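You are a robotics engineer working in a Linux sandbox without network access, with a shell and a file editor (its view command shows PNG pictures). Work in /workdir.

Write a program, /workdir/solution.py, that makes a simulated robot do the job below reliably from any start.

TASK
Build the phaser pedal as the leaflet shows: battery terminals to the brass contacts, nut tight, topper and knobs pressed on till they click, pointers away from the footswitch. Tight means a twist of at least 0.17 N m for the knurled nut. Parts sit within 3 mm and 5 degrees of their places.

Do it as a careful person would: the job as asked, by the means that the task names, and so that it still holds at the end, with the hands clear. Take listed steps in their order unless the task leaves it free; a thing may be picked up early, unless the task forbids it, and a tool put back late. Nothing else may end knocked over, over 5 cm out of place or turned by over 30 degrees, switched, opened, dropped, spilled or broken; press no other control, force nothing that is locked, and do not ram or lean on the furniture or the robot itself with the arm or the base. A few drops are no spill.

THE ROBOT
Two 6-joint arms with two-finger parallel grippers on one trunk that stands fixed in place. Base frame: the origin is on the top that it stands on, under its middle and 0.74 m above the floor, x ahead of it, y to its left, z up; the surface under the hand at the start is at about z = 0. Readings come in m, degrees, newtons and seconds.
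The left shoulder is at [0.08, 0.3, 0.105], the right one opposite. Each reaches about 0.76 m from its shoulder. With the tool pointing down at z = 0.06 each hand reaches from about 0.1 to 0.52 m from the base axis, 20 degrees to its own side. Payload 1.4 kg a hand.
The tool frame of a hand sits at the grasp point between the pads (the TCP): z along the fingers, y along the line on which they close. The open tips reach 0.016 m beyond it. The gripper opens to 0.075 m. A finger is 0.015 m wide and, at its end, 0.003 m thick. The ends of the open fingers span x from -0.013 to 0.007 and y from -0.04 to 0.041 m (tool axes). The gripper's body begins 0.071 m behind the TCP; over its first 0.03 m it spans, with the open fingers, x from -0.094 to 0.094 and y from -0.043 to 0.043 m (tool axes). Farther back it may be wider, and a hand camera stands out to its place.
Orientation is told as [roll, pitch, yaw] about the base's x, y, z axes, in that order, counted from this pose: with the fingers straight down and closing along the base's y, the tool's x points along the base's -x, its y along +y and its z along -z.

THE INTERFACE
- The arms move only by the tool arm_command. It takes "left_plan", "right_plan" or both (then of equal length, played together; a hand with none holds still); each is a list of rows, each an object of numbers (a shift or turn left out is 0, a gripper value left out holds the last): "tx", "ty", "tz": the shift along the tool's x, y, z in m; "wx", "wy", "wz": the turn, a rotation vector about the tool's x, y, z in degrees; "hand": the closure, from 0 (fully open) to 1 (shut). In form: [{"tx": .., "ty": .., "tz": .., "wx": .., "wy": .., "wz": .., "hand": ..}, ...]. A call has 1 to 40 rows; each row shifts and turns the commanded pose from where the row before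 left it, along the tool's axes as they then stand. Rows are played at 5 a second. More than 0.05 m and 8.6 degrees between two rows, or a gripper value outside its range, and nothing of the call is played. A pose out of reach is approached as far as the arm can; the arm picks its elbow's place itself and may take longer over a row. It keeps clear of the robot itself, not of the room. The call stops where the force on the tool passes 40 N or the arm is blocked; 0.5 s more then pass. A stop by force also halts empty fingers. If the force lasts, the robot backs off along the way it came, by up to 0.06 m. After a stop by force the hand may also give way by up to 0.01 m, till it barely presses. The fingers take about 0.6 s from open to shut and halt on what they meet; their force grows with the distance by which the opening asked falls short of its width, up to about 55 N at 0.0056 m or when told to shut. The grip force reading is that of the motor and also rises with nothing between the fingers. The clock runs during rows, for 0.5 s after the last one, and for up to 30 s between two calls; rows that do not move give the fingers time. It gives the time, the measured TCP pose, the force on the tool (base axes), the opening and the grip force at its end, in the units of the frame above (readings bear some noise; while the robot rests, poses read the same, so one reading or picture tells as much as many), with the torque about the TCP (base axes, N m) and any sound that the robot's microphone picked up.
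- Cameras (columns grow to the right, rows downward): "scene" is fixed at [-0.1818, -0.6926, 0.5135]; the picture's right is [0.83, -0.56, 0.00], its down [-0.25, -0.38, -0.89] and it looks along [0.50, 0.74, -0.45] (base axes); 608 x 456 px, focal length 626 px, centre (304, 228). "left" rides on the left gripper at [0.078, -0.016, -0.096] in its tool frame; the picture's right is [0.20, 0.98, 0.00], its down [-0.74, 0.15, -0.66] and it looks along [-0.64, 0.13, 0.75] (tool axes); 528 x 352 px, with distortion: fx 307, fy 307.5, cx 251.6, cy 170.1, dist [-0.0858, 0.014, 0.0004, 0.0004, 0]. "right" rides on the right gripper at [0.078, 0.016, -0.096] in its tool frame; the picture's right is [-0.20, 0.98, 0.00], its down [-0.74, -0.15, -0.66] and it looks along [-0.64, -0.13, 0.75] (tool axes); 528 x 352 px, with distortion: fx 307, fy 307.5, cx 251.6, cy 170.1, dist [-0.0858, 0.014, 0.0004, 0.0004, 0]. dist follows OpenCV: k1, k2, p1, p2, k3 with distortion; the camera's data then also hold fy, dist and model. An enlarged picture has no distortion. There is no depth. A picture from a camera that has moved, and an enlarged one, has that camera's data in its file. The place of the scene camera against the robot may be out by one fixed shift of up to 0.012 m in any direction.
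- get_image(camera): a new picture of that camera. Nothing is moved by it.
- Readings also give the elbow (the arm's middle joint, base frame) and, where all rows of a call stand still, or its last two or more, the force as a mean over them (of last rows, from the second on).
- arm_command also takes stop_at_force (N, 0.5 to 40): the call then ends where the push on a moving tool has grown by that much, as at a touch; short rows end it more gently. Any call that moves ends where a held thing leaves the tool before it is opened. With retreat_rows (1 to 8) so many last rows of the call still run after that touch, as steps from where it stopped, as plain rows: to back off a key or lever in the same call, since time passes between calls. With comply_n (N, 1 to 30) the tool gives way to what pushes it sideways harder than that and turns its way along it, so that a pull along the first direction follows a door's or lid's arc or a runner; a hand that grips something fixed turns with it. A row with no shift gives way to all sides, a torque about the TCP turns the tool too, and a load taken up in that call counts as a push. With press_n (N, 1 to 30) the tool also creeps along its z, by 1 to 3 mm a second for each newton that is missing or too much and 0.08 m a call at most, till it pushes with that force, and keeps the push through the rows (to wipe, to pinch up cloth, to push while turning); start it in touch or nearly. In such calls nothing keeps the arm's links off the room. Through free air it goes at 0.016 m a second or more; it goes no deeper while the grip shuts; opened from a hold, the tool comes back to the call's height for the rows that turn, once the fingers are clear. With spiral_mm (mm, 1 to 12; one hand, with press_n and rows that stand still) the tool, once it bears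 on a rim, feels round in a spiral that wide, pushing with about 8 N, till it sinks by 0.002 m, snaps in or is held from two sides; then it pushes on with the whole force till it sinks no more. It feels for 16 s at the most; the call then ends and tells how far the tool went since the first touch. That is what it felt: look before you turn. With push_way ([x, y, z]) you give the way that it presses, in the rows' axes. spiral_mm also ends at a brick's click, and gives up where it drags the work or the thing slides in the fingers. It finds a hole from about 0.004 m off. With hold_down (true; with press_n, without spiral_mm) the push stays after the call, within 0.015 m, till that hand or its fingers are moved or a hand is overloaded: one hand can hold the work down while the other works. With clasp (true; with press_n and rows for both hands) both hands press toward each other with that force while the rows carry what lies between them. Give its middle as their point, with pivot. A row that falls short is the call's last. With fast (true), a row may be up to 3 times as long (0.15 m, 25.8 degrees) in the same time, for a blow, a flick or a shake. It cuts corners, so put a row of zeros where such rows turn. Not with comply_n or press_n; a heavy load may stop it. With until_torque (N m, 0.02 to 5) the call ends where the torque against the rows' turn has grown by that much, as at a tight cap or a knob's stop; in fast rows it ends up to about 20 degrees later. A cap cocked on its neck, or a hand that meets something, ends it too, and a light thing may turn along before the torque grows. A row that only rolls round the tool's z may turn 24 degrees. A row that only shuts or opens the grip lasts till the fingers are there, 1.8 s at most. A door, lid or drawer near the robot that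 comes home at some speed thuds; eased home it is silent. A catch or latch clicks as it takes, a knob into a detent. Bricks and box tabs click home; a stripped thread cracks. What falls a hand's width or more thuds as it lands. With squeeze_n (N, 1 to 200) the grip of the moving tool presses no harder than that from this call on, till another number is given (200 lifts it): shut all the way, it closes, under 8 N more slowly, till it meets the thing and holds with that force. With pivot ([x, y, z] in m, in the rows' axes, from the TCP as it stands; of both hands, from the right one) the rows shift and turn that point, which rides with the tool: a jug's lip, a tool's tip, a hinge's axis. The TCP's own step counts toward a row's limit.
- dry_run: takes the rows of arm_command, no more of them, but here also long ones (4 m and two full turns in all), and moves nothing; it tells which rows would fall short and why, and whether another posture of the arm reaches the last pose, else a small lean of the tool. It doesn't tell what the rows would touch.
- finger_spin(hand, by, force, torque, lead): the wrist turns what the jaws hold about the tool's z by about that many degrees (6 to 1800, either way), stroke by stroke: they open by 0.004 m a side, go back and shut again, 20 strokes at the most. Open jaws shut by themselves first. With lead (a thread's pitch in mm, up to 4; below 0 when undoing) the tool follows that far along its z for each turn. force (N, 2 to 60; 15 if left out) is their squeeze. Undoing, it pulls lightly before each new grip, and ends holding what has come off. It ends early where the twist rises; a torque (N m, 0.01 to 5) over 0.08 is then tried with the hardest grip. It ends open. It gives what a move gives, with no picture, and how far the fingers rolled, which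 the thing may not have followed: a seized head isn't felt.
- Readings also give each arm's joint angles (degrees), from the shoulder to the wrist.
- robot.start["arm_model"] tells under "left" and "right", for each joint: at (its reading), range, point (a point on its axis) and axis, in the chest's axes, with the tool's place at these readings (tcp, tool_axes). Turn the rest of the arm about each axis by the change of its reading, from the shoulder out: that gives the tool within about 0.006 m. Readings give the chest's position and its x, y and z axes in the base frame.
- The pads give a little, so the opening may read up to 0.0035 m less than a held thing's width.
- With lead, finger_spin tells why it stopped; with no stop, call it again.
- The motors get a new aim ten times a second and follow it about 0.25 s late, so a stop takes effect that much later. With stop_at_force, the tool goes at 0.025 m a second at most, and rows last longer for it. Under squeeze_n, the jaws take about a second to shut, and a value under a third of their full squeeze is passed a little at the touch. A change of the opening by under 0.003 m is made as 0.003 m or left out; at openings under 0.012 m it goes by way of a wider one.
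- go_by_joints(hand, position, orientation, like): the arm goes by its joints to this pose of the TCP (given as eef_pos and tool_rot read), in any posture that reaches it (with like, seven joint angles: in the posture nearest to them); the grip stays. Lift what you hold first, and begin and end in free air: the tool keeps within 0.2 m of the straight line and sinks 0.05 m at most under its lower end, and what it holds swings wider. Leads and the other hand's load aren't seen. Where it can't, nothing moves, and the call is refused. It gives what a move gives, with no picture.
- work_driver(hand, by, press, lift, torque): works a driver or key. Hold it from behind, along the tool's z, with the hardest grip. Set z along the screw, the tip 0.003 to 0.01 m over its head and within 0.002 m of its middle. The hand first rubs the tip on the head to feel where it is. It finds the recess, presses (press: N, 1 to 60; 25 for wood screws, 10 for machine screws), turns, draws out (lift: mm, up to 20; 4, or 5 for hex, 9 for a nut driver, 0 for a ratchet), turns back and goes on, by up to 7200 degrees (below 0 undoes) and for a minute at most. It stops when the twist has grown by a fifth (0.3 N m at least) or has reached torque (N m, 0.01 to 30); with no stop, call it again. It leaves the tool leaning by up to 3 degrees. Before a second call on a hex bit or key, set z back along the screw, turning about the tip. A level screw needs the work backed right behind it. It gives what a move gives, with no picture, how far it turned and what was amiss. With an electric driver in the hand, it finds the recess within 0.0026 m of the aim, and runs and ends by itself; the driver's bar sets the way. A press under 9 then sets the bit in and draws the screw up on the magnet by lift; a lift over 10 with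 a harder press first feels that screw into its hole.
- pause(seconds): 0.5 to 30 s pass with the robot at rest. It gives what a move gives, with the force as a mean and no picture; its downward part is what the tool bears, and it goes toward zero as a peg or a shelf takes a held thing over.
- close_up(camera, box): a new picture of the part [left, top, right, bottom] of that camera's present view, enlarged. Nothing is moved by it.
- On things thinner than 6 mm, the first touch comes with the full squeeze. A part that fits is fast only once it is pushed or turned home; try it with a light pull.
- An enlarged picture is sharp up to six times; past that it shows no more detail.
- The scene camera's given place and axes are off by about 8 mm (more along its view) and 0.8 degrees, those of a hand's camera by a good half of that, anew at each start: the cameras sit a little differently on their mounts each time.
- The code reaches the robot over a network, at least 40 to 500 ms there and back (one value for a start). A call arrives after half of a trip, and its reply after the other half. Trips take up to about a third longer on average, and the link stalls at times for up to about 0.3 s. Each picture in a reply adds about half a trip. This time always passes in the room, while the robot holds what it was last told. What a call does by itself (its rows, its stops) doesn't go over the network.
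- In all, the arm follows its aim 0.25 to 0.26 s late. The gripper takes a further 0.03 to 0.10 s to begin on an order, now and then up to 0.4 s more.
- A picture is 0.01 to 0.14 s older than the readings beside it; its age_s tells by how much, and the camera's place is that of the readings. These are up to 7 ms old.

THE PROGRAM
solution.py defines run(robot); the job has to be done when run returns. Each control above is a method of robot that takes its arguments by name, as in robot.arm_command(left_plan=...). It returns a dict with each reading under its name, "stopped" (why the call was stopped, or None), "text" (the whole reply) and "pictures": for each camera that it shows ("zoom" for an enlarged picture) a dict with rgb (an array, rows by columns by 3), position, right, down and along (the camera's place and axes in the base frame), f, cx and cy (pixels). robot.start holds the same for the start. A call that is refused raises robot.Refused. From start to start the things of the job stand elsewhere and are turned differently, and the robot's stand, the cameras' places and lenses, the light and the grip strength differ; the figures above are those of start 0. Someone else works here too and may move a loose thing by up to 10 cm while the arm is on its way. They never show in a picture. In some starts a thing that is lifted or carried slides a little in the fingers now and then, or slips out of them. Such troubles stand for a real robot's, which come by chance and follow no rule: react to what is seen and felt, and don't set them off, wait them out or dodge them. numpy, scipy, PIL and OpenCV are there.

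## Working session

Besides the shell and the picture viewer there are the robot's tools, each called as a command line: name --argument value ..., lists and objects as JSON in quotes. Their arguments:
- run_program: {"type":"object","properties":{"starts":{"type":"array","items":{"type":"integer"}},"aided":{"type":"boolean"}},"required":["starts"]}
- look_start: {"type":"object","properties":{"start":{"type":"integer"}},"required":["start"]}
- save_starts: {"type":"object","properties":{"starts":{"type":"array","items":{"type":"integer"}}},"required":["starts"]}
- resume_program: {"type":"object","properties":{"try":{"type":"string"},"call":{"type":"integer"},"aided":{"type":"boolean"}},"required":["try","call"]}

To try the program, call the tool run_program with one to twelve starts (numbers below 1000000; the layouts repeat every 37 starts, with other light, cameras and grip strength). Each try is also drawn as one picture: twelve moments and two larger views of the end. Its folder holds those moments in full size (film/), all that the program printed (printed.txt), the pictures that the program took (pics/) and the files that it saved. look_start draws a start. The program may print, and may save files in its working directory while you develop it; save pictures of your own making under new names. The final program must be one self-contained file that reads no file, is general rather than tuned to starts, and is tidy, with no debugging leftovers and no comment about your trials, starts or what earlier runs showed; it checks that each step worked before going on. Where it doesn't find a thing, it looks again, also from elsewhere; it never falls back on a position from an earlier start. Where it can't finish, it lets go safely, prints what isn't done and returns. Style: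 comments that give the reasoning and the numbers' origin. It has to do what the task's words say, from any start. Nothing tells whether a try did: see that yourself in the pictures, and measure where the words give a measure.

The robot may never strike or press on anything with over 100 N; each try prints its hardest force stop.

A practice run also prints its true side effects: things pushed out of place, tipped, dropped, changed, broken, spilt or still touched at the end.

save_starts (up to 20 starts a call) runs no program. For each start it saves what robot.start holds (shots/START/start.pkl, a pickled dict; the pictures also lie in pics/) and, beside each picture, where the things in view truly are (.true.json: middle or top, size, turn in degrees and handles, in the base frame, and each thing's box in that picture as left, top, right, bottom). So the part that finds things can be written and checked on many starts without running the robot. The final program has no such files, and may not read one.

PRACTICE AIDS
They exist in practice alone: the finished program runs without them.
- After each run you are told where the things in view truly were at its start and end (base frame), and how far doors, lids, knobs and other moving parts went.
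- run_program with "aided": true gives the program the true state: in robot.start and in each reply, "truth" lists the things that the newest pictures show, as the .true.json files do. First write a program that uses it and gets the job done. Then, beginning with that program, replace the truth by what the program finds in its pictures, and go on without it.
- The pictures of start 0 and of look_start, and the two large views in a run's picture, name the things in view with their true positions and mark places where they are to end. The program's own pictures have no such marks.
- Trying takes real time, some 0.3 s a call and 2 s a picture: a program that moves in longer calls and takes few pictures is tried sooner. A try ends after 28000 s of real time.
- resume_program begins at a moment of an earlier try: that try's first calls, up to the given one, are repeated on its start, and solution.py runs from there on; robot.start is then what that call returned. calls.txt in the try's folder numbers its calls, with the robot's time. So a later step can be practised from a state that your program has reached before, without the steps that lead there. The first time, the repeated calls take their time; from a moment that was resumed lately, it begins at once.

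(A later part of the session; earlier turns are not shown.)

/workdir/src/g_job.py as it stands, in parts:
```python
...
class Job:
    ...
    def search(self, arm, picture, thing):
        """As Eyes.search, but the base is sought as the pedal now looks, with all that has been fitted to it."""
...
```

run_program --starts '[185,157,200,222,223,224,225,226,227,228,230,231]'

```text
start 185: the program ran to its end; ended at 562 s after 504 calls; force stops 0; side effects: none; picture: runs/041_start185/film.png
truly, at the start (base frame, m): pedal base middle [0.244, -0.054, 0.034], turned -108.0 degrees; pedal jack middle [0.176, 0.23, 0.016], turned -86.0 degrees; pedal jack middle [0.231, 0.234, 0.016], turned -86.0 degrees; block battery middle [0.296, 0.197, 0.015], turned -86.0 degrees; phaser circuit board middle [0.2, 0.161, 0.032], turned -86.0 degrees; pedal shell middle [0.24, -0.195, 0.027], turned -90.0 degrees; knurled nut middle [0.18, -0.253, 0.011], turned 0.0 degrees; footswitch topper middle [0.21, -0.297, 0.013], turned 0.0 degrees; pointer knob middle [0.24, -0.253, 0.015], turned -90.0 degrees; pointer knob middle [0.27, -0.297, 0.015], turned -90.0 degrees; pointer knob middle [0.3, -0.253, 0.015], turned -90.0 degrees; teal band t-shirt middle [0.463, -0.321, 0.032], its own corners (two of the hem, then the upper outer ends) [[0.384, -0.325, 0.001], [0.456, -0.317, 0.001], [0.512, -0.419, 0.001], [0.408, -0.244, 0.001]], the middle of its top edge [0.547, -0.343, 0.005], 21% lying open; pedal leaflet middle [0.531, 0.249, 0.133], turned -94.0 degrees; pedal hardware board middle [0.24, -0.235, 0.005], turned -90.0 degrees; pedal electronics board middle [0.238, 0.193, 0.008], turned -86.0 degrees; kitchen scale middle [0.23, 0.7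, 0.149], turned -90.0 degrees
truly, at the end (base frame, m): pedal base middle [0.243, -0.053, 0.034], turned -108.0 degrees; pedal jack middle [0.265, -0.08, 0.017], turned -108.0 degrees; pedal jack middle [0.276, -0.045, 0.017], turned 71.0 degrees; pedal shell middle [0.243, -0.053, 0.028], turned -109.0 degrees; knurled nut middle [0.197, -0.038, 0.053], turned -42.0 degrees; footswitch topper middle [0.197, -0.038, 0.066], turned -18.0 degrees; pointer knob middle [0.291, -0.054, 0.059], turned -108.0 degrees; pointer knob middle [0.282, -0.081, 0.059], turned -108.0 degrees; pointer knob middle [0.261, -0.059, 0.059], turned -108.0 degrees; pedal electronics board middle [0.238, 0.193, 0.008], turned -86.0 degrees; pedal hardware board middle [0.24, -0.235, 0.005], turned -90.0 degrees; teal band t-shirt middle [0.463, -0.321, 0.032], its own corners (two of the hem, then the upper outer ends) [[0.384, -0.325, 0.001], [0.456, -0.317, 0.001], [0.512, -0.419, 0.001], [0.408, -0.244, 0.001]], the middle of its top edge [0.547, -0.343, 0.005], 21% lying open; pedal leaflet middle [0.531, 0.249, 0.133], turned -94.0 degrees
The pedal is built.
real 1015.4789600372314 cpu 43.711803133

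start 157: the program ran to its end; ended at 564 s after 503 calls; force stops 0; side effects: none; picture: runs/041_start157/film.png
truly, at the start (base frame, m): pedal base middle [0.233, -0.049, 0.034], turned -96.0 degrees; pedal jack middle [0.245, 0.221, 0.016], turned -83.0 degrees; pedal jack middle [0.3, 0.228, 0.016], turned -83.0 degrees; block battery middle [0.368, 0.195, 0.015], turned -83.0 degrees; phaser circuit board middle [0.274, 0.153, 0.032], turned -83.0 degrees; pedal shell middle [0.298, -0.202, 0.027], turned -96.0 degrees; knurled nut middle [0.233, -0.254, 0.011], turned -6.0 degrees; footswitch topper middle [0.258, -0.3, 0.013], turned -6.0 degrees; pointer knob middle [0.292, -0.26, 0.015], turned -96.0 degrees; pointer knob middle [0.318, -0.306, 0.015], turned -96.0 degrees; pointer knob middle [0.352, -0.265, 0.015], turned -96.0 degrees; teal band t-shirt middle [0.513, -0.321, 0.032], its own corners (two of the hem, then the upper outer ends) [[0.434, -0.325, 0.001], [0.506, -0.317, 0.001], [0.562, -0.419, 0.001], [0.458, -0.244, 0.001]], the middle of its top edge [0.597, -0.343, 0.005], 21% lying open; pedal leaflet middle [0.558, 0.256, 0.133], turned -87.0 degrees; pedal hardware board middle [0.294, -0.242, 0.005], turned -96.0 degrees; pedal electronics board middle [0.31, 0.188, 0.008], turned -83.0 degrees; toaster browning dial middle [0.422, 0.7, 0.178], turned to 100.0 degrees (shut 0.0, open 250.0)
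truly, at the end (base frame, m): pedal base middle [0.232, -0.049, 0.034], turned -96.0 degrees; pedal jack middle [0.258, -0.069, 0.017], turned -96.0 degrees; pedal jack middle [0.262, -0.034, 0.017], turned 84.0 degrees; block battery middle [0.213, -0.046, 0.016], turned -97.0 degrees; pedal shell middle [0.232, -0.048, 0.028], turned -96.0 degrees; knurled nut middle [0.184, -0.043, 0.053], turned -28.0 degrees; footswitch topper middle [0.184, -0.043, 0.066], turned -7.0 degrees; pointer knob middle [0.279, -0.039, 0.059], turned -96.0 degrees; pointer knob middle [0.276, -0.067, 0.059], turned -95.0 degrees; pointer knob middle [0.251, -0.051, 0.059], turned -96.0 degrees; pedal hardware board middle [0.294, -0.242, 0.005], turned -96.0 degrees; pedal electronics board middle [0.31, 0.188, 0.008], turned -83.0 degrees; teal band t-shirt middle [0.513, -0.321, 0.032], its own corners (two of the hem, then the upper outer ends) [[0.434, -0.325, 0.001], [0.506, -0.317, 0.001], [0.562, -0.419, 0.001], [0.458, -0.244, 0.001]], the middle of its top edge [0.597, -0.343, 0.005], 21% lying open; pedal leaflet middle [0.558, 0.256, 0.133], turned -87.0 degrees
truly, parts that move: toaster browning dial turns from 0 (shut) to 250 (open) degrees: 100 at the start, 100 to 100 on the way, 100 at the end
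The pedal is built.
real 1004.8832411766052 cpu 40.957205123

start 200: the program ran to its end; ended at 503 s after 467 calls; force stops 0; side effects: none; picture: runs/041_start200/film.png
truly, at the start (base frame, m): pedal base middle [0.244, -0.015, 0.034], turned -90.0 degrees; pedal jack middle [0.238, 0.272, 0.016], turned -94.0 degrees; pedal jack middle [0.293, 0.268, 0.016], turned -94.0 degrees; block battery middle [0.353, 0.222, 0.015], turned -94.0 degrees; phaser circuit board middle [0.253, 0.2, 0.032], turned -94.0 degrees; pedal shell middle [0.288, -0.16, 0.027], turned -86.0 degrees; knurled nut middle [0.231, -0.221, 0.011], turned 4.0 degrees; footswitch topper middle [0.264, -0.263, 0.013], turned 4.0 degrees; pointer knob middle [0.291, -0.217, 0.015], turned -86.0 degrees; pointer knob middle [0.324, -0.259, 0.015], turned -86.0 degrees; pointer knob middle [0.351, -0.214, 0.015], turned -86.0 degrees; teal band t-shirt middle [0.513, -0.271, 0.032], its own corners (two of the hem, then the upper outer ends) [[0.434, -0.275, 0.001], [0.506, -0.267, 0.001], [0.562, -0.369, 0.001], [0.458, -0.194, 0.001]], the middle of its top edge [0.597, -0.293, 0.005], 21% lying open; pedal electronics board middle [0.295, 0.227, 0.008], turned -94.0 degrees; pedal leaflet middle [0.579, 0.302, 0.133], turned -92.0 degrees; pedal hardware board middle [0.29, -0.199, 0.005], turned -86.0 degrees
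truly, at the end (base frame, m): pedal base middle [0.244, -0.016, 0.034], turned -90.0 degrees; pedal jack middle [0.272, -0.034, 0.017], turned -90.0 degrees; pedal jack middle [0.272, 0.003, 0.017], turned 90.0 degrees; block battery middle [0.225, -0.017, 0.016], turned -90.0 degrees; pedal shell middle [0.244, -0.016, 0.028], turned -90.0 degrees; knurled nut middle [0.195, -0.016, 0.053], turned -26.0 degrees; footswitch topper middle [0.195, -0.016, 0.066], turned 1.0 degrees; pointer knob middle [0.29, -0.002, 0.059], turned -89.0 degrees; pointer knob middle [0.29, -0.03, 0.059], turned -90.0 degrees; pointer knob middle [0.263, -0.016, 0.059], turned -90.0 degrees; pedal hardware board middle [0.29, -0.199, 0.005], turned -87.0 degrees; pedal electronics board middle [0.295, 0.227, 0.008], turned -94.0 degrees; teal band t-shirt middle [0.513, -0.271, 0.032], its own corners (two of the hem, then the upper outer ends) [[0.434, -0.275, 0.001], [0.506, -0.267, 0.001], [0.562, -0.369, 0.001], [0.458, -0.194, 0.001]], the middle of its top edge [0.597, -0.293, 0.005], 21% lying open; pedal leaflet middle [0.579, 0.302, 0.133], turned -92.0 degrees
The pedal is built.
real 929.410572052002 cpu 37.210005103

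start 222: the program ran to its end; ended at 448 s after 455 calls; force stops 0; side effects: none; picture: runs/041_start222/film.png
truly, at the start (base frame, m): pedal base middle [0.244, -0.054, 0.034], turned -108.0 degrees; pedal jack middle [0.176, 0.23, 0.016], turned -86.0 degrees; pedal jack middle [0.231, 0.234, 0.016], turned -86.0 degrees; block battery middle [0.296, 0.197, 0.015], turned -86.0 degrees; phaser circuit board middle [0.2, 0.161, 0.032], turned -86.0 degrees; pedal shell middle [0.24, -0.195, 0.027], turned -90.0 degrees; knurled nut middle [0.18, -0.253, 0.011], turned 0.0 degrees; footswitch topper middle [0.21, -0.297, 0.013], turned 0.0 degrees; pointer knob middle [0.24, -0.253, 0.015], turned -90.0 degrees; pointer knob middle [0.27, -0.297, 0.015], turned -90.0 degrees; pointer knob middle [0.3, -0.253, 0.015], turned -90.0 degrees; teal band t-shirt middle [0.463, -0.321, 0.032], its own corners (two of the hem, then the upper outer ends) [[0.384, -0.325, 0.001], [0.456, -0.317, 0.001], [0.512, -0.419, 0.001], [0.408, -0.244, 0.001]], the middle of its top edge [0.547, -0.343, 0.005], 21% lying open; pedal leaflet middle [0.531, 0.249, 0.133], turned -94.0 degrees; pedal hardware board middle [0.24, -0.235, 0.005], turned -90.0 degrees; pedal electronics board middle [0.238, 0.193, 0.008], turned -86.0 degrees; toaster browning dial middle [0.372, 0.7, 0.178], turned to 100.0 degrees (shut 0.0, open 250.0)
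truly, at the end (base frame, m): pedal base middle [0.243, -0.053, 0.034], turned -109.0 degrees; pedal jack middle [0.263, -0.079, 0.017], turned -109.0 degrees; pedal jack middle [0.275, -0.045, 0.017], turned 71.0 degrees; pedal shell middle [0.242, -0.053, 0.028], turned -109.0 degrees; knurled nut middle [0.196, -0.038, 0.053], turned -42.0 degrees; footswitch topper middle [0.196, -0.038, 0.066], turned -18.0 degrees; pointer knob middle [0.29, -0.054, 0.059], turned -107.0 degrees; pointer knob middle [0.281, -0.081, 0.059], turned -107.0 degrees; pointer knob middle [0.26, -0.059, 0.059], turned -108.0 degrees; pedal electronics board middle [0.238, 0.193, 0.008], turned -86.0 degrees; pedal hardware board middle [0.24, -0.235, 0.005], turned -90.0 degrees; teal band t-shirt middle [0.463, -0.321, 0.032], its own corners (two of the hem, then the upper outer ends) [[0.384, -0.325, 0.001], [0.456, -0.317, 0.001], [0.512, -0.419, 0.001], [0.408, -0.244, 0.001]], the middle of its top edge [0.547, -0.343, 0.005], 21% lying open; pedal leaflet middle [0.531, 0.249, 0.133], turned -94.0 degrees
truly, parts that move: toaster browning dial turns from 0 (shut) to 250 (open) degrees: 100 at the start, 100 to 100 on the way, 100 at the end
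The pedal is built.
real 849.3885207176208 cpu 37.854371845

start 223: the program ran to its end; ended at 668 s after 546 calls; force stops 0; side effects: none; picture: runs/041_start223/film.png
truly, at the start (base frame, m): pedal base middle [0.302, -0.036, 0.034], turned -93.0 degrees; pedal jack middle [0.233, 0.246, 0.016], turned -68.0 degrees; pedal jack middle [0.284, 0.267, 0.016], turned -68.0 degrees; block battery middle [0.358, 0.253, 0.015], turned -68.0 degrees; phaser circuit board middle [0.278, 0.188, 0.032], turned -68.0 degrees; pedal shell middle [0.291, -0.143, 0.027], turned -90.0 degrees; footswitch topper middle [0.261, -0.244, 0.013], turned 0.0 degrees; pointer knob middle [0.291, -0.201, 0.015], turned -90.0 degrees; pointer knob middle [0.321, -0.245, 0.015], turned -90.0 degrees; pointer knob middle [0.351, -0.201, 0.015], turned -90.0 degrees; teal band t-shirt middle [0.513, -0.271, 0.032], its own corners (two of the hem, then the upper outer ends) [[0.434, -0.275, 0.001], [0.506, -0.267, 0.001], [0.562, -0.369, 0.001], [0.458, -0.194, 0.001]], the middle of its top edge [0.597, -0.293, 0.005], 21% lying open; pedal electronics board middle [0.304, 0.231, 0.008], turned -68.0 degrees; pedal leaflet middle [0.595, 0.293, 0.133], turned -91.0 degrees; pedal hardware board middle [0.291, -0.183, 0.005], turned -90.0 degrees
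truly, at the end (base frame, m): pedal base middle [0.302, -0.036, 0.034], turned -93.0 degrees; pedal jack middle [0.329, -0.056, 0.017], turned -93.0 degrees; pedal jack middle [0.331, -0.019, 0.017], turned 87.0 degrees; block battery middle [0.283, -0.036, 0.016], turned -93.0 degrees; pedal shell middle [0.302, -0.036, 0.028], turned -93.0 degrees; knurled nut middle [0.253, -0.033, 0.053], turned -26.0 degrees; footswitch topper middle [0.253, -0.033, 0.066], turned -3.0 degrees; pointer knob middle [0.349, -0.024, 0.059], turned -91.0 degrees; pointer knob middle [0.348, -0.052, 0.059], turned -93.0 degrees; pointer knob middle [0.322, -0.037, 0.059], turned -92.0 degrees; pedal hardware board middle [0.291, -0.182, 0.005], turned -90.0 degrees; pedal electronics board middle [0.304, 0.231, 0.008], turned -68.0 degrees; teal band t-shirt middle [0.513, -0.271, 0.032], its own corners (two of the hem, then the upper outer ends) [[0.434, -0.275, 0.001], [0.506, -0.267, 0.001], [0.562, -0.369, 0.001], [0.458, -0.194, 0.001]], the middle of its top edge [0.597, -0.293, 0.005], 21% lying open; pedal leaflet middle [0.595, 0.293, 0.133], turned -91.0 degrees
The pedal is built.
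real 1193.0040621757507 cpu 47.680661769

start 224: the program ran to its end; ended at 456 s after 486 calls; force stops 0; side effects: none; picture: runs/041_start224/film.png
truly, at the start (base frame, m): pedal base middle [0.268, -0.058, 0.034], turned -69.0 degrees; pedal jack middle [0.236, 0.237, 0.016], turned -102.0 degrees; pedal jack middle [0.289, 0.226, 0.016], turned -102.0 degrees; block battery middle [0.343, 0.173, 0.015], turned -102.0 degrees; phaser circuit board middle [0.241, 0.164, 0.032], turned -102.0 degrees; pedal shell middle [0.296, -0.201, 0.027], turned -88.0 degrees; knurled nut middle [0.238, -0.261, 0.011], turned 2.0 degrees; footswitch topper middle [0.269, -0.304, 0.013], turned 2.0 degrees; pointer knob middle [0.298, -0.259, 0.015], turned -88.0 degrees; pointer knob middle [0.329, -0.302, 0.015], turned -88.0 degrees; pointer knob middle [0.358, -0.258, 0.015], turned -88.0 degrees; teal band t-shirt middle [0.513, -0.321, 0.032], its own corners (two of the hem, then the upper outer ends) [[0.434, -0.325, 0.001], [0.506, -0.317, 0.001], [0.562, -0.419, 0.001], [0.458, -0.244, 0.001]], the middle of its top edge [0.597, -0.343, 0.005], 21% lying open; pedal hardware board middle [0.297, -0.241, 0.005], turned -88.0 degrees; pedal electronics board middle [0.286, 0.185, 0.008], turned -102.0 degrees; pedal leaflet middle [0.593, 0.253, 0.133], turned -88.0 degrees; toaster browning dial middle [0.422, 0.7, 0.178], turned to 100.0 degrees (shut 0.0, open 250.0)
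truly, at the end (base frame, m): pedal base middle [0.268, -0.057, 0.034], turned -70.0 degrees; pedal jack middle [0.3, -0.065, 0.017], turned -70.0 degrees; pedal jack middle [0.288, -0.031, 0.017], turned 110.0 degrees; pedal shell middle [0.268, -0.057, 0.028], turned -70.0 degrees; knurled nut middle [0.222, -0.074, 0.053], turned -5.0 degrees; footswitch topper middle [0.222, -0.074, 0.066], turned 20.0 degrees; pointer knob middle [0.306, -0.028, 0.059], turned -70.0 degrees; pointer knob middle [0.315, -0.055, 0.059], turned -70.0 degrees; pointer knob middle [0.285, -0.051, 0.059], turned -70.0 degrees; pedal electronics board middle [0.286, 0.185, 0.008], turned -102.0 degrees; pedal hardware board middle [0.297, -0.241, 0.005], turned -88.0 degrees; teal band t-shirt middle [0.513, -0.321, 0.032], its own corners (two of the hem, then the upper outer ends) [[0.434, -0.325, 0.001], [0.506, -0.317, 0.001], [0.562, -0.419, 0.001], [0.458, -0.244, 0.001]], the middle of its top edge [0.597, -0.343, 0.005], 21% lying open; pedal leaflet middle [0.593, 0.253, 0.133], turned -88.0 degrees
truly, parts that move: toaster browning dial turns from 0 (shut) to 250 (open) degrees: 100 at the start, 100 to 100 on the way, 100 at the end
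The pedal is built.
real 907.6901075839996 cpu 41.039497629

start 225: the program ran to its end; ended at 505 s after 524 calls; force stops 0; side effects: none; picture: runs/041_start225/film.png
truly, at the start (base frame, m): pedal base middle [0.255, -0.04, 0.034], turned -94.0 degrees; pedal jack middle [0.239, 0.266, 0.016], turned -87.0 degrees; pedal jack middle [0.294, 0.269, 0.016], turned -87.0 degrees; block battery middle [0.359, 0.232, 0.015], turned -87.0 degrees; phaser circuit board middle [0.262, 0.197, 0.032], turned -87.0 degrees; pedal shell middle [0.293, -0.161, 0.027], turned -90.0 degrees; knurled nut middle [0.233, -0.22, 0.011], turned 0.0 degrees; footswitch topper middle [0.263, -0.263, 0.013], turned 0.0 degrees; pointer knob middle [0.293, -0.219, 0.015], turned -90.0 degrees; pointer knob middle [0.323, -0.263, 0.015], turned -90.0 degrees; pointer knob middle [0.353, -0.219, 0.015], turned -90.0 degrees; teal band t-shirt middle [0.513, -0.271, 0.032], its own corners (two of the hem, then the upper outer ends) [[0.434, -0.275, 0.001], [0.506, -0.267, 0.001], [0.562, -0.369, 0.001], [0.458, -0.194, 0.001]], the middle of its top edge [0.597, -0.293, 0.005], 21% lying open; pedal electronics board middle [0.301, 0.229, 0.008], turned -87.0 degrees; pedal leaflet middle [0.585, 0.31, 0.133], turned -90.0 degrees; pedal hardware board middle [0.293, -0.201, 0.005], turned -90.0 degrees
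truly, at the end (base frame, m): pedal base middle [0.254, -0.04, 0.034], turned -94.0 degrees; pedal jack middle [0.281, -0.06, 0.017], turned -94.0 degrees; pedal jack middle [0.284, -0.023, 0.017], turned 86.0 degrees; block battery middle [0.236, -0.038, 0.016], turned -94.0 degrees; pedal shell middle [0.254, -0.039, 0.028], turned -94.0 degrees; knurled nut middle [0.206, -0.036, 0.053], turned -30.0 degrees; footswitch topper middle [0.206, -0.036, 0.066], turned -4.0 degrees; pointer knob middle [0.301, -0.028, 0.059], turned -93.0 degrees; pointer knob middle [0.299, -0.056, 0.059], turned -94.0 degrees; pointer knob middle [0.273, -0.04, 0.059], turned -94.0 degrees; pedal hardware board middle [0.293, -0.201, 0.005], turned -90.0 degrees; pedal electronics board middle [0.301, 0.229, 0.008], turned -87.0 degrees; teal band t-shirt middle [0.513, -0.271, 0.032], its own corners (two of the hem, then the upper outer ends) [[0.434, -0.275, 0.001], [0.506, -0.267, 0.001], [0.562, -0.369, 0.001], [0.458, -0.194, 0.001]], the middle of its top edge [0.597, -0.293, 0.005], 21% lying open; pedal leaflet middle [0.585, 0.31, 0.133], turned -90.0 degrees
The pedal is built.
real 1027.6896407604218 cpu 46.98360342

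start 226: the program ran to its end; ended at 509 s after 495 calls; force stops 0; side effects: none; picture: runs/041_start226/film.png
truly, at the start (base frame, m): pedal base middle [0.298, -0.021, 0.034], turned -94.0 degrees; pedal jack middle [0.226, 0.27, 0.016], turned -91.0 degrees; pedal jack middle [0.281, 0.269, 0.016], turned -91.0 degrees; block battery middle [0.344, 0.228, 0.015], turned -91.0 degrees; phaser circuit board middle [0.246, 0.199, 0.032], turned -91.0 degrees; pedal shell middle [0.298, -0.16, 0.027], turned -93.0 degrees; knurled nut middle [0.234, -0.215, 0.011], turned -3.0 degrees; footswitch topper middle [0.262, -0.26, 0.013], turned -3.0 degrees; pointer knob middle [0.294, -0.218, 0.015], turned -93.0 degrees; pointer knob middle [0.322, -0.264, 0.015], turned -93.0 degrees; pointer knob middle [0.354, -0.222, 0.015], turned -93.0 degrees; teal band t-shirt middle [0.513, -0.271, 0.032], its own corners (two of the hem, then the upper outer ends) [[0.434, -0.275, 0.001], [0.506, -0.267, 0.001], [0.562, -0.369, 0.001], [0.458, -0.194, 0.001]], the middle of its top edge [0.597, -0.293, 0.005], 21% lying open; pedal electronics board middle [0.286, 0.228, 0.008], turned -91.0 degrees; pedal hardware board middle [0.295, -0.2, 0.005], turned -93.0 degrees; pedal leaflet middle [0.587, 0.295, 0.133], turned -93.0 degrees
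truly, at the end (base frame, m): pedal base middle [0.298, -0.021, 0.034], turned -94.0 degrees; pedal jack middle [0.324, -0.041, 0.017], turned -94.0 degrees; pedal jack middle [0.327, -0.005, 0.017], turned 86.0 degrees; pedal shell middle [0.297, -0.022, 0.028], turned -94.0 degrees; knurled nut middle [0.249, -0.018, 0.053], turned -29.0 degrees; footswitch topper middle [0.249, -0.018, 0.066], turned -4.0 degrees; pointer knob middle [0.344, -0.01, 0.059], turned -93.0 degrees; pointer knob middle [0.342, -0.038, 0.059], turned -93.0 degrees; pointer knob middle [0.316, -0.023, 0.059], turned -93.0 degrees; pedal electronics board middle [0.286, 0.228, 0.008], turned -91.0 degrees; pedal hardware board middle [0.295, -0.2, 0.005], turned -93.0 degrees; teal band t-shirt middle [0.513, -0.271, 0.032], its own corners (two of the hem, then the upper outer ends) [[0.434, -0.275, 0.001], [0.506, -0.267, 0.001], [0.562, -0.369, 0.001], [0.458, -0.194, 0.001]], the middle of its top edge [0.597, -0.293, 0.005], 21% lying open; pedal leaflet middle [0.587, 0.295, 0.133], turned -93.0 degrees
The pedal is built.
real 1002.1039106845856 cpu 45.795114748

start 227: the program ran to its end; ended at 566 s after 569 calls; force stops 0; side effects: none; picture: runs/041_start227/film.png
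truly, at the start (base frame, m): pedal base middle [0.258, -0.037, 0.034], turned -93.0 degrees; pedal jack middle [0.229, 0.272, 0.016], turned -88.0 degrees; pedal jack middle [0.284, 0.274, 0.016], turned -88.0 degrees; block battery middle [0.348, 0.236, 0.015], turned -88.0 degrees; phaser circuit board middle [0.251, 0.202, 0.032], turned -88.0 degrees; pedal shell middle [0.291, -0.15, 0.027], turned -87.0 degrees; knurled nut middle [0.235, -0.211, 0.011], turned 3.0 degrees; pointer knob middle [0.354, -0.204, 0.015], turned -87.0 degrees; teal band t-shirt middle [0.513, -0.271, 0.032], its own corners (two of the hem, then the upper outer ends) [[0.434, -0.275, 0.001], [0.506, -0.267, 0.001], [0.562, -0.369, 0.001], [0.458, -0.194, 0.001]], the middle of its top edge [0.597, -0.293, 0.005], 21% lying open; pedal electronics board middle [0.29, 0.234, 0.008], turned -88.0 degrees; pedal leaflet middle [0.582, 0.295, 0.133], turned -93.0 degrees; pedal hardware board middle [0.294, -0.19, 0.005], turned -87.0 degrees
truly, at the end (base frame, m): pedal base middle [0.258, -0.036, 0.034], turned -93.0 degrees; pedal jack middle [0.285, -0.056, 0.017], turned -93.0 degrees; pedal jack middle [0.287, -0.019, 0.017], turned 87.0 degrees; block battery middle [0.239, -0.035, 0.016], turned -94.0 degrees; pedal shell middle [0.258, -0.037, 0.028], turned -93.0 degrees; knurled nut middle [0.209, -0.034, 0.053], turned -29.0 degrees; footswitch topper middle [0.209, -0.034, 0.066], turned -3.0 degrees; pointer knob middle [0.305, -0.025, 0.059], turned -93.0 degrees; pointer knob middle [0.304, -0.053, 0.059], turned -93.0 degrees; pointer knob middle [0.277, -0.038, 0.059], turned -93.0 degrees; pedal electronics board middle [0.29, 0.234, 0.008], turned -88.0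 degrees; pedal hardware board middle [0.294, -0.19, 0.005], turned -87.0 degrees; teal band t-shirt middle [0.513, -0.271, 0.032], its own corners (two of the hem, then the upper outer ends) [[0.434, -0.275, 0.001], [0.506, -0.267, 0.001], [0.562, -0.369, 0.001], [0.458, -0.194, 0.001]], the middle of its top edge [0.597, -0.293, 0.005], 21% lying open; pedal leaflet middle [0.582, 0.295, 0.133], turned -93.0 degrees
Trying again: the battery is no longer where it was.
The pedal is built.
real 1083.3779277801514 cpu 50.754473434

start 228: the program ran to its end; ended at 492 s after 487 calls; force stops 0; side effects: none; picture: runs/041_start228/film.png
truly, at the start (base frame, m): pedal base middle [0.247, -0.048, 0.034], turned -82.0 degrees; pedal jack middle [0.23, 0.22, 0.016], turned -90.0 degrees; pedal jack middle [0.285, 0.219, 0.016], turned -90.0 degrees; block battery middle [0.348, 0.178, 0.015], turned -90.0 degrees; phaser circuit board middle [0.249, 0.149, 0.032], turned -90.0 degrees; pedal shell middle [0.302, -0.202, 0.027], turned -95.0 degrees; knurled nut middle [0.237, -0.254, 0.011], turned -5.0 degrees; footswitch topper middle [0.263, -0.301, 0.013], turned -5.0 degrees; pointer knob middle [0.297, -0.26, 0.015], turned -95.0 degrees; pointer knob middle [0.323, -0.306, 0.015], turned -95.0 degrees; pointer knob middle [0.357, -0.265, 0.015], turned -95.0 degrees; teal band t-shirt middle [0.513, -0.321, 0.032], its own corners (two of the hem, then the upper outer ends) [[0.434, -0.325, 0.001], [0.506, -0.317, 0.001], [0.562, -0.419, 0.001], [0.458, -0.244, 0.001]], the middle of its top edge [0.597, -0.343, 0.005], 21% lying open; pedal hardware board middle [0.298, -0.242, 0.005], turned -95.0 degrees; pedal leaflet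 middle [0.57, 0.256, 0.133], turned -88.0 degrees; pedal electronics board middle [0.29, 0.179, 0.008], turned -90.0 degrees; toaster browning dial middle [0.422, 0.7, 0.178], turned to 100.0 degrees (shut 0.0, open 250.0)
truly, at the end (base frame, m): pedal base middle [0.247, -0.048, 0.034], turned -83.0 degrees; pedal jack middle [0.277, -0.062, 0.017], turned -83.0 degrees; pedal jack middle [0.272, -0.026, 0.017], turned 97.0 degrees; block battery middle [0.229, -0.051, 0.016], turned -82.0 degrees; pedal shell middle [0.247, -0.048, 0.028], turned -83.0 degrees; knurled nut middle [0.198, -0.054, 0.053], turned -14.0 degrees; footswitch topper middle [0.198, -0.054, 0.066], turned 7.0 degrees; pointer knob middle [0.291, -0.028, 0.059], turned -82.0 degrees; pointer knob middle [0.294, -0.055, 0.059], turned -82.0 degrees; pointer knob middle [0.266, -0.045, 0.059], turned -83.0 degrees; pedal electronics board middle [0.29, 0.179, 0.008], turned -90.0 degrees; pedal hardware board middle [0.299, -0.241, 0.005], turned -95.0 degrees; teal band t-shirt middle [0.513, -0.321, 0.032], its own corners (two of the hem, then the upper outer ends) [[0.434, -0.325, 0.001], [0.506, -0.317, 0.001], [0.562, -0.419, 0.001], [0.458, -0.244, 0.001]], the middle of its top edge [0.597, -0.343, 0.005], 21% lying open; pedal leaflet middle [0.57, 0.256, 0.133], turned -88.0 degrees
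truly, parts that move: toaster browning dial turns from 0 (shut) to 250 (open) degrees: 100 at the start, 100 to 100 on the way, 100 at the end
The pedal is built.
real 945.4655163288116 cpu 42.62242063

start 230: the program ran to its end; ended at 637 s after 529 calls; force stops 0; side effects: none; picture: runs/041_start230/film.png
truly, at the start (base frame, m): pedal base middle [0.301, -0.043, 0.034], turned -93.0 degrees; pedal jack middle [0.248, 0.27, 0.016], turned -88.0 degrees; pedal jack middle [0.303, 0.272, 0.016], turned -88.0 degrees; block battery middle [0.367, 0.233, 0.015], turned -88.0 degrees; phaser circuit board middle [0.27, 0.2, 0.032], turned -88.0 degrees; pedal shell middle [0.288, -0.15, 0.027], turned -89.0 degrees; knurled nut middle [0.229, -0.209, 0.011], turned 1.0 degrees; footswitch topper middle [0.259, -0.252, 0.013], turned 1.0 degrees; pointer knob middle [0.289, -0.208, 0.015], turned -89.0 degrees; pointer knob middle [0.319, -0.251, 0.015], turned -89.0 degrees; pointer knob middle [0.349, -0.207, 0.015], turned -89.0 degrees; teal band t-shirt middle [0.513, -0.271, 0.032], its own corners (two of the hem, then the upper outer ends) [[0.434, -0.275, 0.001], [0.506, -0.267, 0.001], [0.562, -0.369, 0.001], [0.458, -0.194, 0.001]], the middle of its top edge [0.597, -0.293, 0.005], 21% lying open; pedal electronics board middle [0.309, 0.231, 0.008], turned -88.0 degrees; pedal hardware board middle [0.289, -0.19, 0.005], turned -89.0 degrees; pedal leaflet middle [0.596, 0.305, 0.133], turned -89.0 degrees; kitchen scale tare button middle [0.194, 0.695, 0.159], slid to -0.0 (shut 0.0, open 0.002)
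truly, at the end (base frame, m): pedal base middle [0.3, -0.042, 0.034], turned -94.0 degrees; pedal jack middle [0.327, -0.062, 0.017], turned -94.0 degrees; pedal jack middle [0.329, -0.025, 0.017], turned 86.0 degrees; block battery middle [0.281, -0.04, 0.016], turned -94.0 degrees; pedal shell middle [0.3, -0.041, 0.028], turned -94.0 degrees; knurled nut middle [0.251, -0.038, 0.053], turned -27.0 degrees; footswitch topper middle [0.251, -0.038, 0.066], turned -4.0 degrees; pointer knob middle [0.347, -0.031, 0.059], turned -93.0 degrees; pointer knob middle [0.345, -0.059, 0.059], turned -93.0 degrees; pointer knob middle [0.319, -0.043, 0.059], turned -94.0 degrees; pedal hardware board middle [0.289, -0.19, 0.005], turned -89.0 degrees; pedal electronics board middle [0.309, 0.231, 0.008], turned -88.0 degrees; teal band t-shirt middle [0.513, -0.271, 0.032], its own corners (two of the hem, then the upper outer ends) [[0.434, -0.275, 0.001], [0.506, -0.267, 0.001], [0.562, -0.369, 0.001], [0.458, -0.194, 0.001]], the middle of its top edge [0.597, -0.293, 0.005], 21% lying open; pedal leaflet middle [0.596, 0.305, 0.133], turned -89.0 degrees
truly, parts that move: kitchen scale tare button slides from 0 (shut) to 2 (open) mm: -0 at the start, -0 to -0 on the way, -0 at the end
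Trying again: the first jack is no longer where it was.
The pedal is built.
real 1133.6093485355377 cpu 46.713557497

start 231: the program ran to its end; ended at 480 s after 471 calls; force stops 0; side effects: none; picture: runs/041_start231/film.png
truly, at the start (base frame, m): pedal base middle [0.233, -0.049, 0.034], turned -96.0 degrees; pedal jack middle [0.245, 0.221, 0.016], turned -83.0 degrees; pedal jack middle [0.3, 0.228, 0.016], turned -83.0 degrees; block battery middle [0.368, 0.195, 0.015], turned -83.0 degrees; phaser circuit board middle [0.274, 0.153, 0.032], turned -83.0 degrees; pedal shell middle [0.298, -0.202, 0.027], turned -96.0 degrees; knurled nut middle [0.233, -0.254, 0.011], turned -6.0 degrees; footswitch topper middle [0.258, -0.3, 0.013], turned -6.0 degrees; pointer knob middle [0.292, -0.26, 0.015], turned -96.0 degrees; pointer knob middle [0.318, -0.306, 0.015], turned -96.0 degrees; pointer knob middle [0.352, -0.265, 0.015], turned -96.0 degrees; teal band t-shirt middle [0.513, -0.321, 0.032], its own corners (two of the hem, then the upper outer ends) [[0.434, -0.325, 0.001], [0.506, -0.317, 0.001], [0.562, -0.419, 0.001], [0.458, -0.244, 0.001]], the middle of its top edge [0.597, -0.343, 0.005], 21% lying open; pedal leaflet middle [0.558, 0.256, 0.133], turned -87.0 degrees; pedal hardware board middle [0.294, -0.242, 0.005], turned -96.0 degrees; pedal electronics board middle [0.31, 0.188, 0.008], turned -83.0 degrees; toaster browning dial middle [0.422, 0.7, 0.178], turned to 100.0 degrees (shut 0.0, open 250.0)
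truly, at the end (base frame, m): pedal base middle [0.232, -0.048, 0.034], turned -96.0 degrees; pedal jack middle [0.258, -0.069, 0.017], turned -96.0 degrees; pedal jack middle [0.262, -0.033, 0.017], turned 83.0 degrees; block battery middle [0.214, -0.047, 0.016], turned -96.0 degrees; pedal shell middle [0.232, -0.048, 0.028], turned -96.0 degrees; knurled nut middle [0.184, -0.043, 0.053], turned -31.0 degrees; footswitch topper middle [0.184, -0.043, 0.066], turned -6.0 degrees; pointer knob middle [0.279, -0.039, 0.059], turned -95.0 degrees; pointer knob middle [0.276, -0.067, 0.059], turned -95.0 degrees; pointer knob middle [0.251, -0.05, 0.059], turned -96.0 degrees; pedal hardware board middle [0.294, -0.242, 0.005], turned -96.0 degrees; pedal electronics board middle [0.31, 0.188, 0.008], turned -83.0 degrees; teal band t-shirt middle [0.513, -0.321, 0.032], its own corners (two of the hem, then the upper outer ends) [[0.434, -0.325, 0.001], [0.506, -0.317, 0.001], [0.562, -0.419, 0.001], [0.458, -0.244, 0.001]], the middle of its top edge [0.597, -0.343, 0.005], 21% lying open; pedal leaflet middle [0.558, 0.256, 0.133], turned -87.0 degrees
truly, parts that move: toaster browning dial turns from 0 (shut) to 250 (open) degrees: 100 at the start, 100 to 100 on the way, 100 at the end
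The pedal is built.
real 924.7883498668671 cpu 39.049601627
```

```bash
cd /workdir && for d in runs/041_*; do echo "$d fail: $(grep FAILED $d/trace.txt | awk '{print $4,$5}' | sed 's/ [lr][0-9]*$//' | sort | uniq -c | tr -s ' \n' ' ') | caught: $(grep ' caught at' $d/trace.txt | awk '{print $3}' | tr '\n' ' ') | switch $(grep -c SWITCH $d/trace.txt)"; done; for d in runs/041_*; do grep "stroke from" $d/trace.txt | tail -1 | cut -c1-120; done; grep -h " done " runs/041_*/trace.txt | grep -v CHECK | python3 -c "
import sys,re,collections,numpy as np
D=collections.defaultdict(list)
for l in sys.stdin:
    m=re.search(r'done (.*) \[(.*)\]',l);D[m[1]].append([float(x) for x in m[2].split()])
np.set_printoptions(precision=2,suppress=True)
for k,v in D.items(): v=np.array(v);print(k,np.abs(v).max(0))
"
```

```text
runs/041_start157 fail:  2 circuit board  | caught:  | switch 3
runs/041_start185 fail:  1 nut  | caught:  | switch 1
runs/041_start200 fail:  | caught:  | switch 1
runs/041_start222 fail:  1 shell  | caught:  | switch 1
runs/041_start223 fail:  1 battery  | caught: first cream  | switch 1
runs/041_start224 fail:  | caught:  | switch 0
runs/041_start225 fail:  | caught:  | switch 2
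runs/041_start226 fail:  1 circuit board  | caught:  | switch 2
runs/041_start227 fail:  3 battery 1 circuit board 2 shell  | caught: nut  | switch 2
runs/041_start228 fail:  1 first jack 1 second jack  | caught:  | switch 2
runs/041_start230 fail:  1 first jack  | caught: second  | switch 0
runs/041_start231 fail:  | caught:  | switch 0
326 392.8   stroke from 0.25: 204 of 220 [0.27 0.39]
334 397.7   stroke from 0.12: 198 of 220 [0.32 0.43]
316 361.0   stroke from 0.45: 184 of 220 [0.25 0.36 0.48]
304 323.8   stroke from 0.44: 198 of 220 [0.24 0.31 0.44]
346 454.1   stroke from -0.05: 172 of 220 [0.25 0.33 0.39]
316 320.3   stroke from 0.58: 198 of 220 [0.22 0.27 0.36 0.44]
350 364.5   stroke from 0.04: 184 of 220 [0.28 0.33 0.44]
338 368.1   stroke from -0.00: 178 of 220 [0.28 0.33 0.39]
395 415.7   stroke from 0.12: 184 of 220 [0.22 0.24 0.33 0.41]
337 357.1   stroke from 0.45: 172 of 220 [0.22 0.43]
372 467.9   stroke from -0.07: 172 of 220 [0.23 0.27 0.39]
313 343.5   stroke from 0.22: 190 of 220 [0.21 0.21 0.36 0.56]
first jack [0.54 0.52 0.45 0.86 0.67 0.73]
second jack [0.44 0.48 0.36 0.95 1.51 1.11]
battery [1.12 1.6  1.3  1.53 1.94 1.46]
circuit board [0.82 0.62 0.27 0.35 0.23 0.57]
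shell [0.92 0.65 0.68 0.28 0.24 0.31]
nut [ 0.2   0.29  0.54  0.2   0.14 27.09]
topper [0.28 0.73 0.47 0.67 0.52 0.45]
black knob [0.47 0.46 0.41 0.36 0.23 0.71]
red knob [1.08 0.95 0.39 0.42 0.38 0.53]
cream knob [1.02 0.75 0.38 0.4  0.27 1.3 ]
```

```bash
cd /workdir && for s in 157 185 222 223 226 227 228; do echo "== $s"; grep -B2 -A1 FAILED runs/041_start$s/trace.txt | grep -v "dry\|arm_command" | cut -c1-150; done | head -90
```

```text
== 157
143 162.5    see base r76 0.37/0.79 s3 len 529 d[ 0.3   0.1  -0.09 -0.02  0.06 -0.02]
143 162.5    see circuit board r76 0.34/0.70 s94 len 544 d[-0.3  -0.73 -1.96  0.04 -2.82  0.25] FAILED
144 162.5    see base l77 0.21/0.77 s10 len 232 d[-0.27 -0.64  1.11 -0.27 -0.44  0.42]
--
147 165.1   watch circuit board: miss [-0.63 -1.6  18.63 -0.09 -0.43  0.03] doubt [0.12 0.11 0.18 0.12 0.12 0.11]
149 167.2    see base r80 0.35/0.76 s5 len 374 d[ 0.29  0.13 -0.23 -0.03  0.08 -0.08]
149 167.2    see circuit board r80 0.28/0.63 s150 len 592 d[-1.37  0.26 -0.46 -0.58 -1.37  0.69] FAILED
150 167.2    see base l81 0.20/0.77 s21 len 187 d[-1.46 -0.65 -0.5  -0.11 -0.03  0.01]
== 185
251 265.4    see shell l129 0.45/0.79 s2 len 249 d[ 0.09 -0.99  0.12 -0.01  0.01  0.1 ]
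251 265.4      rival nut 0.57 s2 -> 0.63 s1 len 59 d[-0.29 -0.12 -0.06  0.71  0.22  4.66]
251 265.4    see nut l129 0.40/0.57 s2 len 60 d[-0.25 -0.07  0.03  0.11 -0.01  0.48] FAILED
251 265.4   watch nut: miss [ 0.13  0.01  5.57  0.02  0.25 -0.16] doubt [0.47 0.41 0.49 0.55 0.5  0.77]
== 222
 27  34.4    see battery l17 0.54/0.82 s2 len 260 d[ 0.11 -0.15  0.39 -0.02 -0.19  0.07]
 27  34.4    see circuit board l17 0.46/0.76 s4 len 553 d[-0.22 -0.01  0.36 -0.15  0.02 -0.17]
 27  34.4    see shell l17 0.25/0.55 s8 len 261 d[-0.74 -0.02  1.53 -0.1   0.05 -0.05] FAILED
 28  34.4    see shell l18 0.31/0.82 s10 len 155 d[-0.77 -0.15  1.69 -0.1   0.23 -0.01]
== 223
126 158.6      rival base 0.72 s1 -> 0.72 s1 len 765 d[-0.08 -0.    0.11 -0.05 -0.    0.08]
126 158.6    see base r72 0.51/0.72 s1 len 765 d[-0.07 -0.02  0.11 -0.05 -0.01  0.05]
126 158.6    see battery r72 0.25/0.53 s52 len 87 d[-0.17 -0.05 -1.1  -0.31 -0.22 -0.23] FAILED
126 158.6   watch battery: miss [-0.77 -1.25 18.42 -0.28 -0.03 -0.01] doubt [0.08 0.12 0.26 0.16 0.16 0.13]
== 226
147 145.8    see base r80 0.38/0.77 s2 len 558 d[ 0.01  0.13  0.12 -0.01  0.03 -0.06]
147 145.8    see circuit board r80 0.33/0.67 s134 len 539 d[-1.37 -0.61 -1.16  0.39 -3.39  0.48] FAILED
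148 145.8      rival circuit board 0.60 s239 -> 0.75 s1 len 795 d[ 0.24 -0.13 -1.73 -0.44 -3.97  0.35] SWITCH
== 227
103 107.5   pick battery: miss [ -1.2    1.88 -76.68] F -3.2
105 110.2      rival battery 0.07 s2 -> 0.10 s1 len 255 d[ 0.58  3.33  0.1   0.   -0.05 -0.12]
105 110.2    see battery l59 0.01/0.07 s2 len 254 d[ 0.6  -0.52  0.01 -0.01 -0.04 -0.05] FAILED
105 110.2   TROUBLE the battery is no longer where it was
--
113 114.8    see battery l63 0.57/0.83 s5 len 249 d[ 0.65  0.59  1.66 -0.03 -0.16 -0.37]
113 114.8    see circuit board l63 0.44/0.76 s7 len 663 d[-0.17 -1.12  0.08  0.09  0.35  0.15]
113 114.8    see shell l63 0.11/0.58 s111 len 92 d[ 0.29  0.78 -3.82  0.27  0.26  0.02] FAILED
114 114.8    see shell l64 0.05/0.25 s4 len 77 d[-0.45 -0.13  0.97 -0.08  0.1  -0.02] FAILED
115 114.8    see battery l65 0.56/0.83 s26 len 219 d[-0.29 -0.06  2.09  0.23 -0.17 -0.22]
--
135 134.5    see battery l75 0.58/0.82 s6 len 198 d[-0.07  0.17  0.34  0.3  -0.06  0.03]
136 134.5    see base r76 0.50/0.74 s3 len 759 d[-0.21 -0.06  0.26  0.05  0.04 -0.09]
136 134.5    see battery r76 0.31/0.54 s5 len 79 d[ 0.07  0.12  0.38 -0.11  0.13  0.11] FAILED
136 134.5   watch battery: miss [-0.45  0.66 21.29  0.25 -0.05 -0.19] doubt [0.08 0.14 0.28 0.18 0.19 0.15]
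--
139 136.3      rival base 0.73 s3 -> 0.73 s1 len 731 d[ 0.02 -0.09  0.03  0.02  0.05 -0.17]
139 136.3    see base r78 0.47/0.73 s3 len 731 d[-0.04 -0.06  0.06  0.03  0.07 -0.09]
139 136.3    see battery r78 0.27/0.58 s4 len 59 d[ 0.09  0.11  0.28 -0.04  0.12  0.03] FAILED
139 136.3   watch battery: miss [-1.06 -0.26 11.01  0.19  0.12 -0.03] doubt [0.07 0.14 0.26 0.16 0.16 0.13]
--
173 166.8   watch circuit board: miss [ 0.58 -2.64 59.65  0.12 -0.05  0.03] doubt [0.62 0.4  0.43 0.14 0.14 0.16]
175 169.0    see base r96 0.38/0.77 s3 len 482 d[ 0.33  0.26 -0.21 -0.01  0.04 -0.07]
175 169.0    see circuit board r96 0.23/0.76 s236 len 636 d[-1.08  0.   -1.97 -0.3  -2.79  0.03] FAILED
176 169.0    see base l97 0.21/0.73 s1 len 175 d[-0.69 -0.37  0.42  0.    0.09  0.13]
== 228
 46  50.1      rival base 0.71 s3 -> 0.71 s2 len 929 d[ 0.32  0.23 -0.25 -0.08 -0.01 -0.02]
 46  50.1    see base r28 0.52/0.71 s3 len 929 d[ 0.26  0.18 -0.2  -0.08 -0.01 -0.01]
 46  50.1    see first jack r28 0.27/0.30 s7 len 96 d[ 0.08  0.34  0.07 -0.01 -0.04 -0.03] FAILED
 46  50.1   watch first jack: miss [-0.8   0.3   8.04  0.12 -0.02  0.16] doubt [0.07 0.13 0.21 0.17 0.41 0.22]
--
 75  83.8      rival base 0.72 s3 -> 0.72 s2 len 936 d[ 0.21  0.15 -0.14 -0.07  0.05 -0.01]
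 75  83.8    see base r42 0.52/0.72 s3 len 935 d[ 0.13  0.1  -0.08 -0.07  0.05 -0.  ]
 75  83.8    see second jack r42 0.25/0.62 s63 len 65 d[-0.44  0.98  0.35 -0.09 -0.24  0.07] FAILED
 75  83.8   watch second jack: miss [-0.8  -0.45 16.53 -0.21  0.07  0.23] doubt [0.1  0.21 0.29 0.24 0.36 0.29]
```

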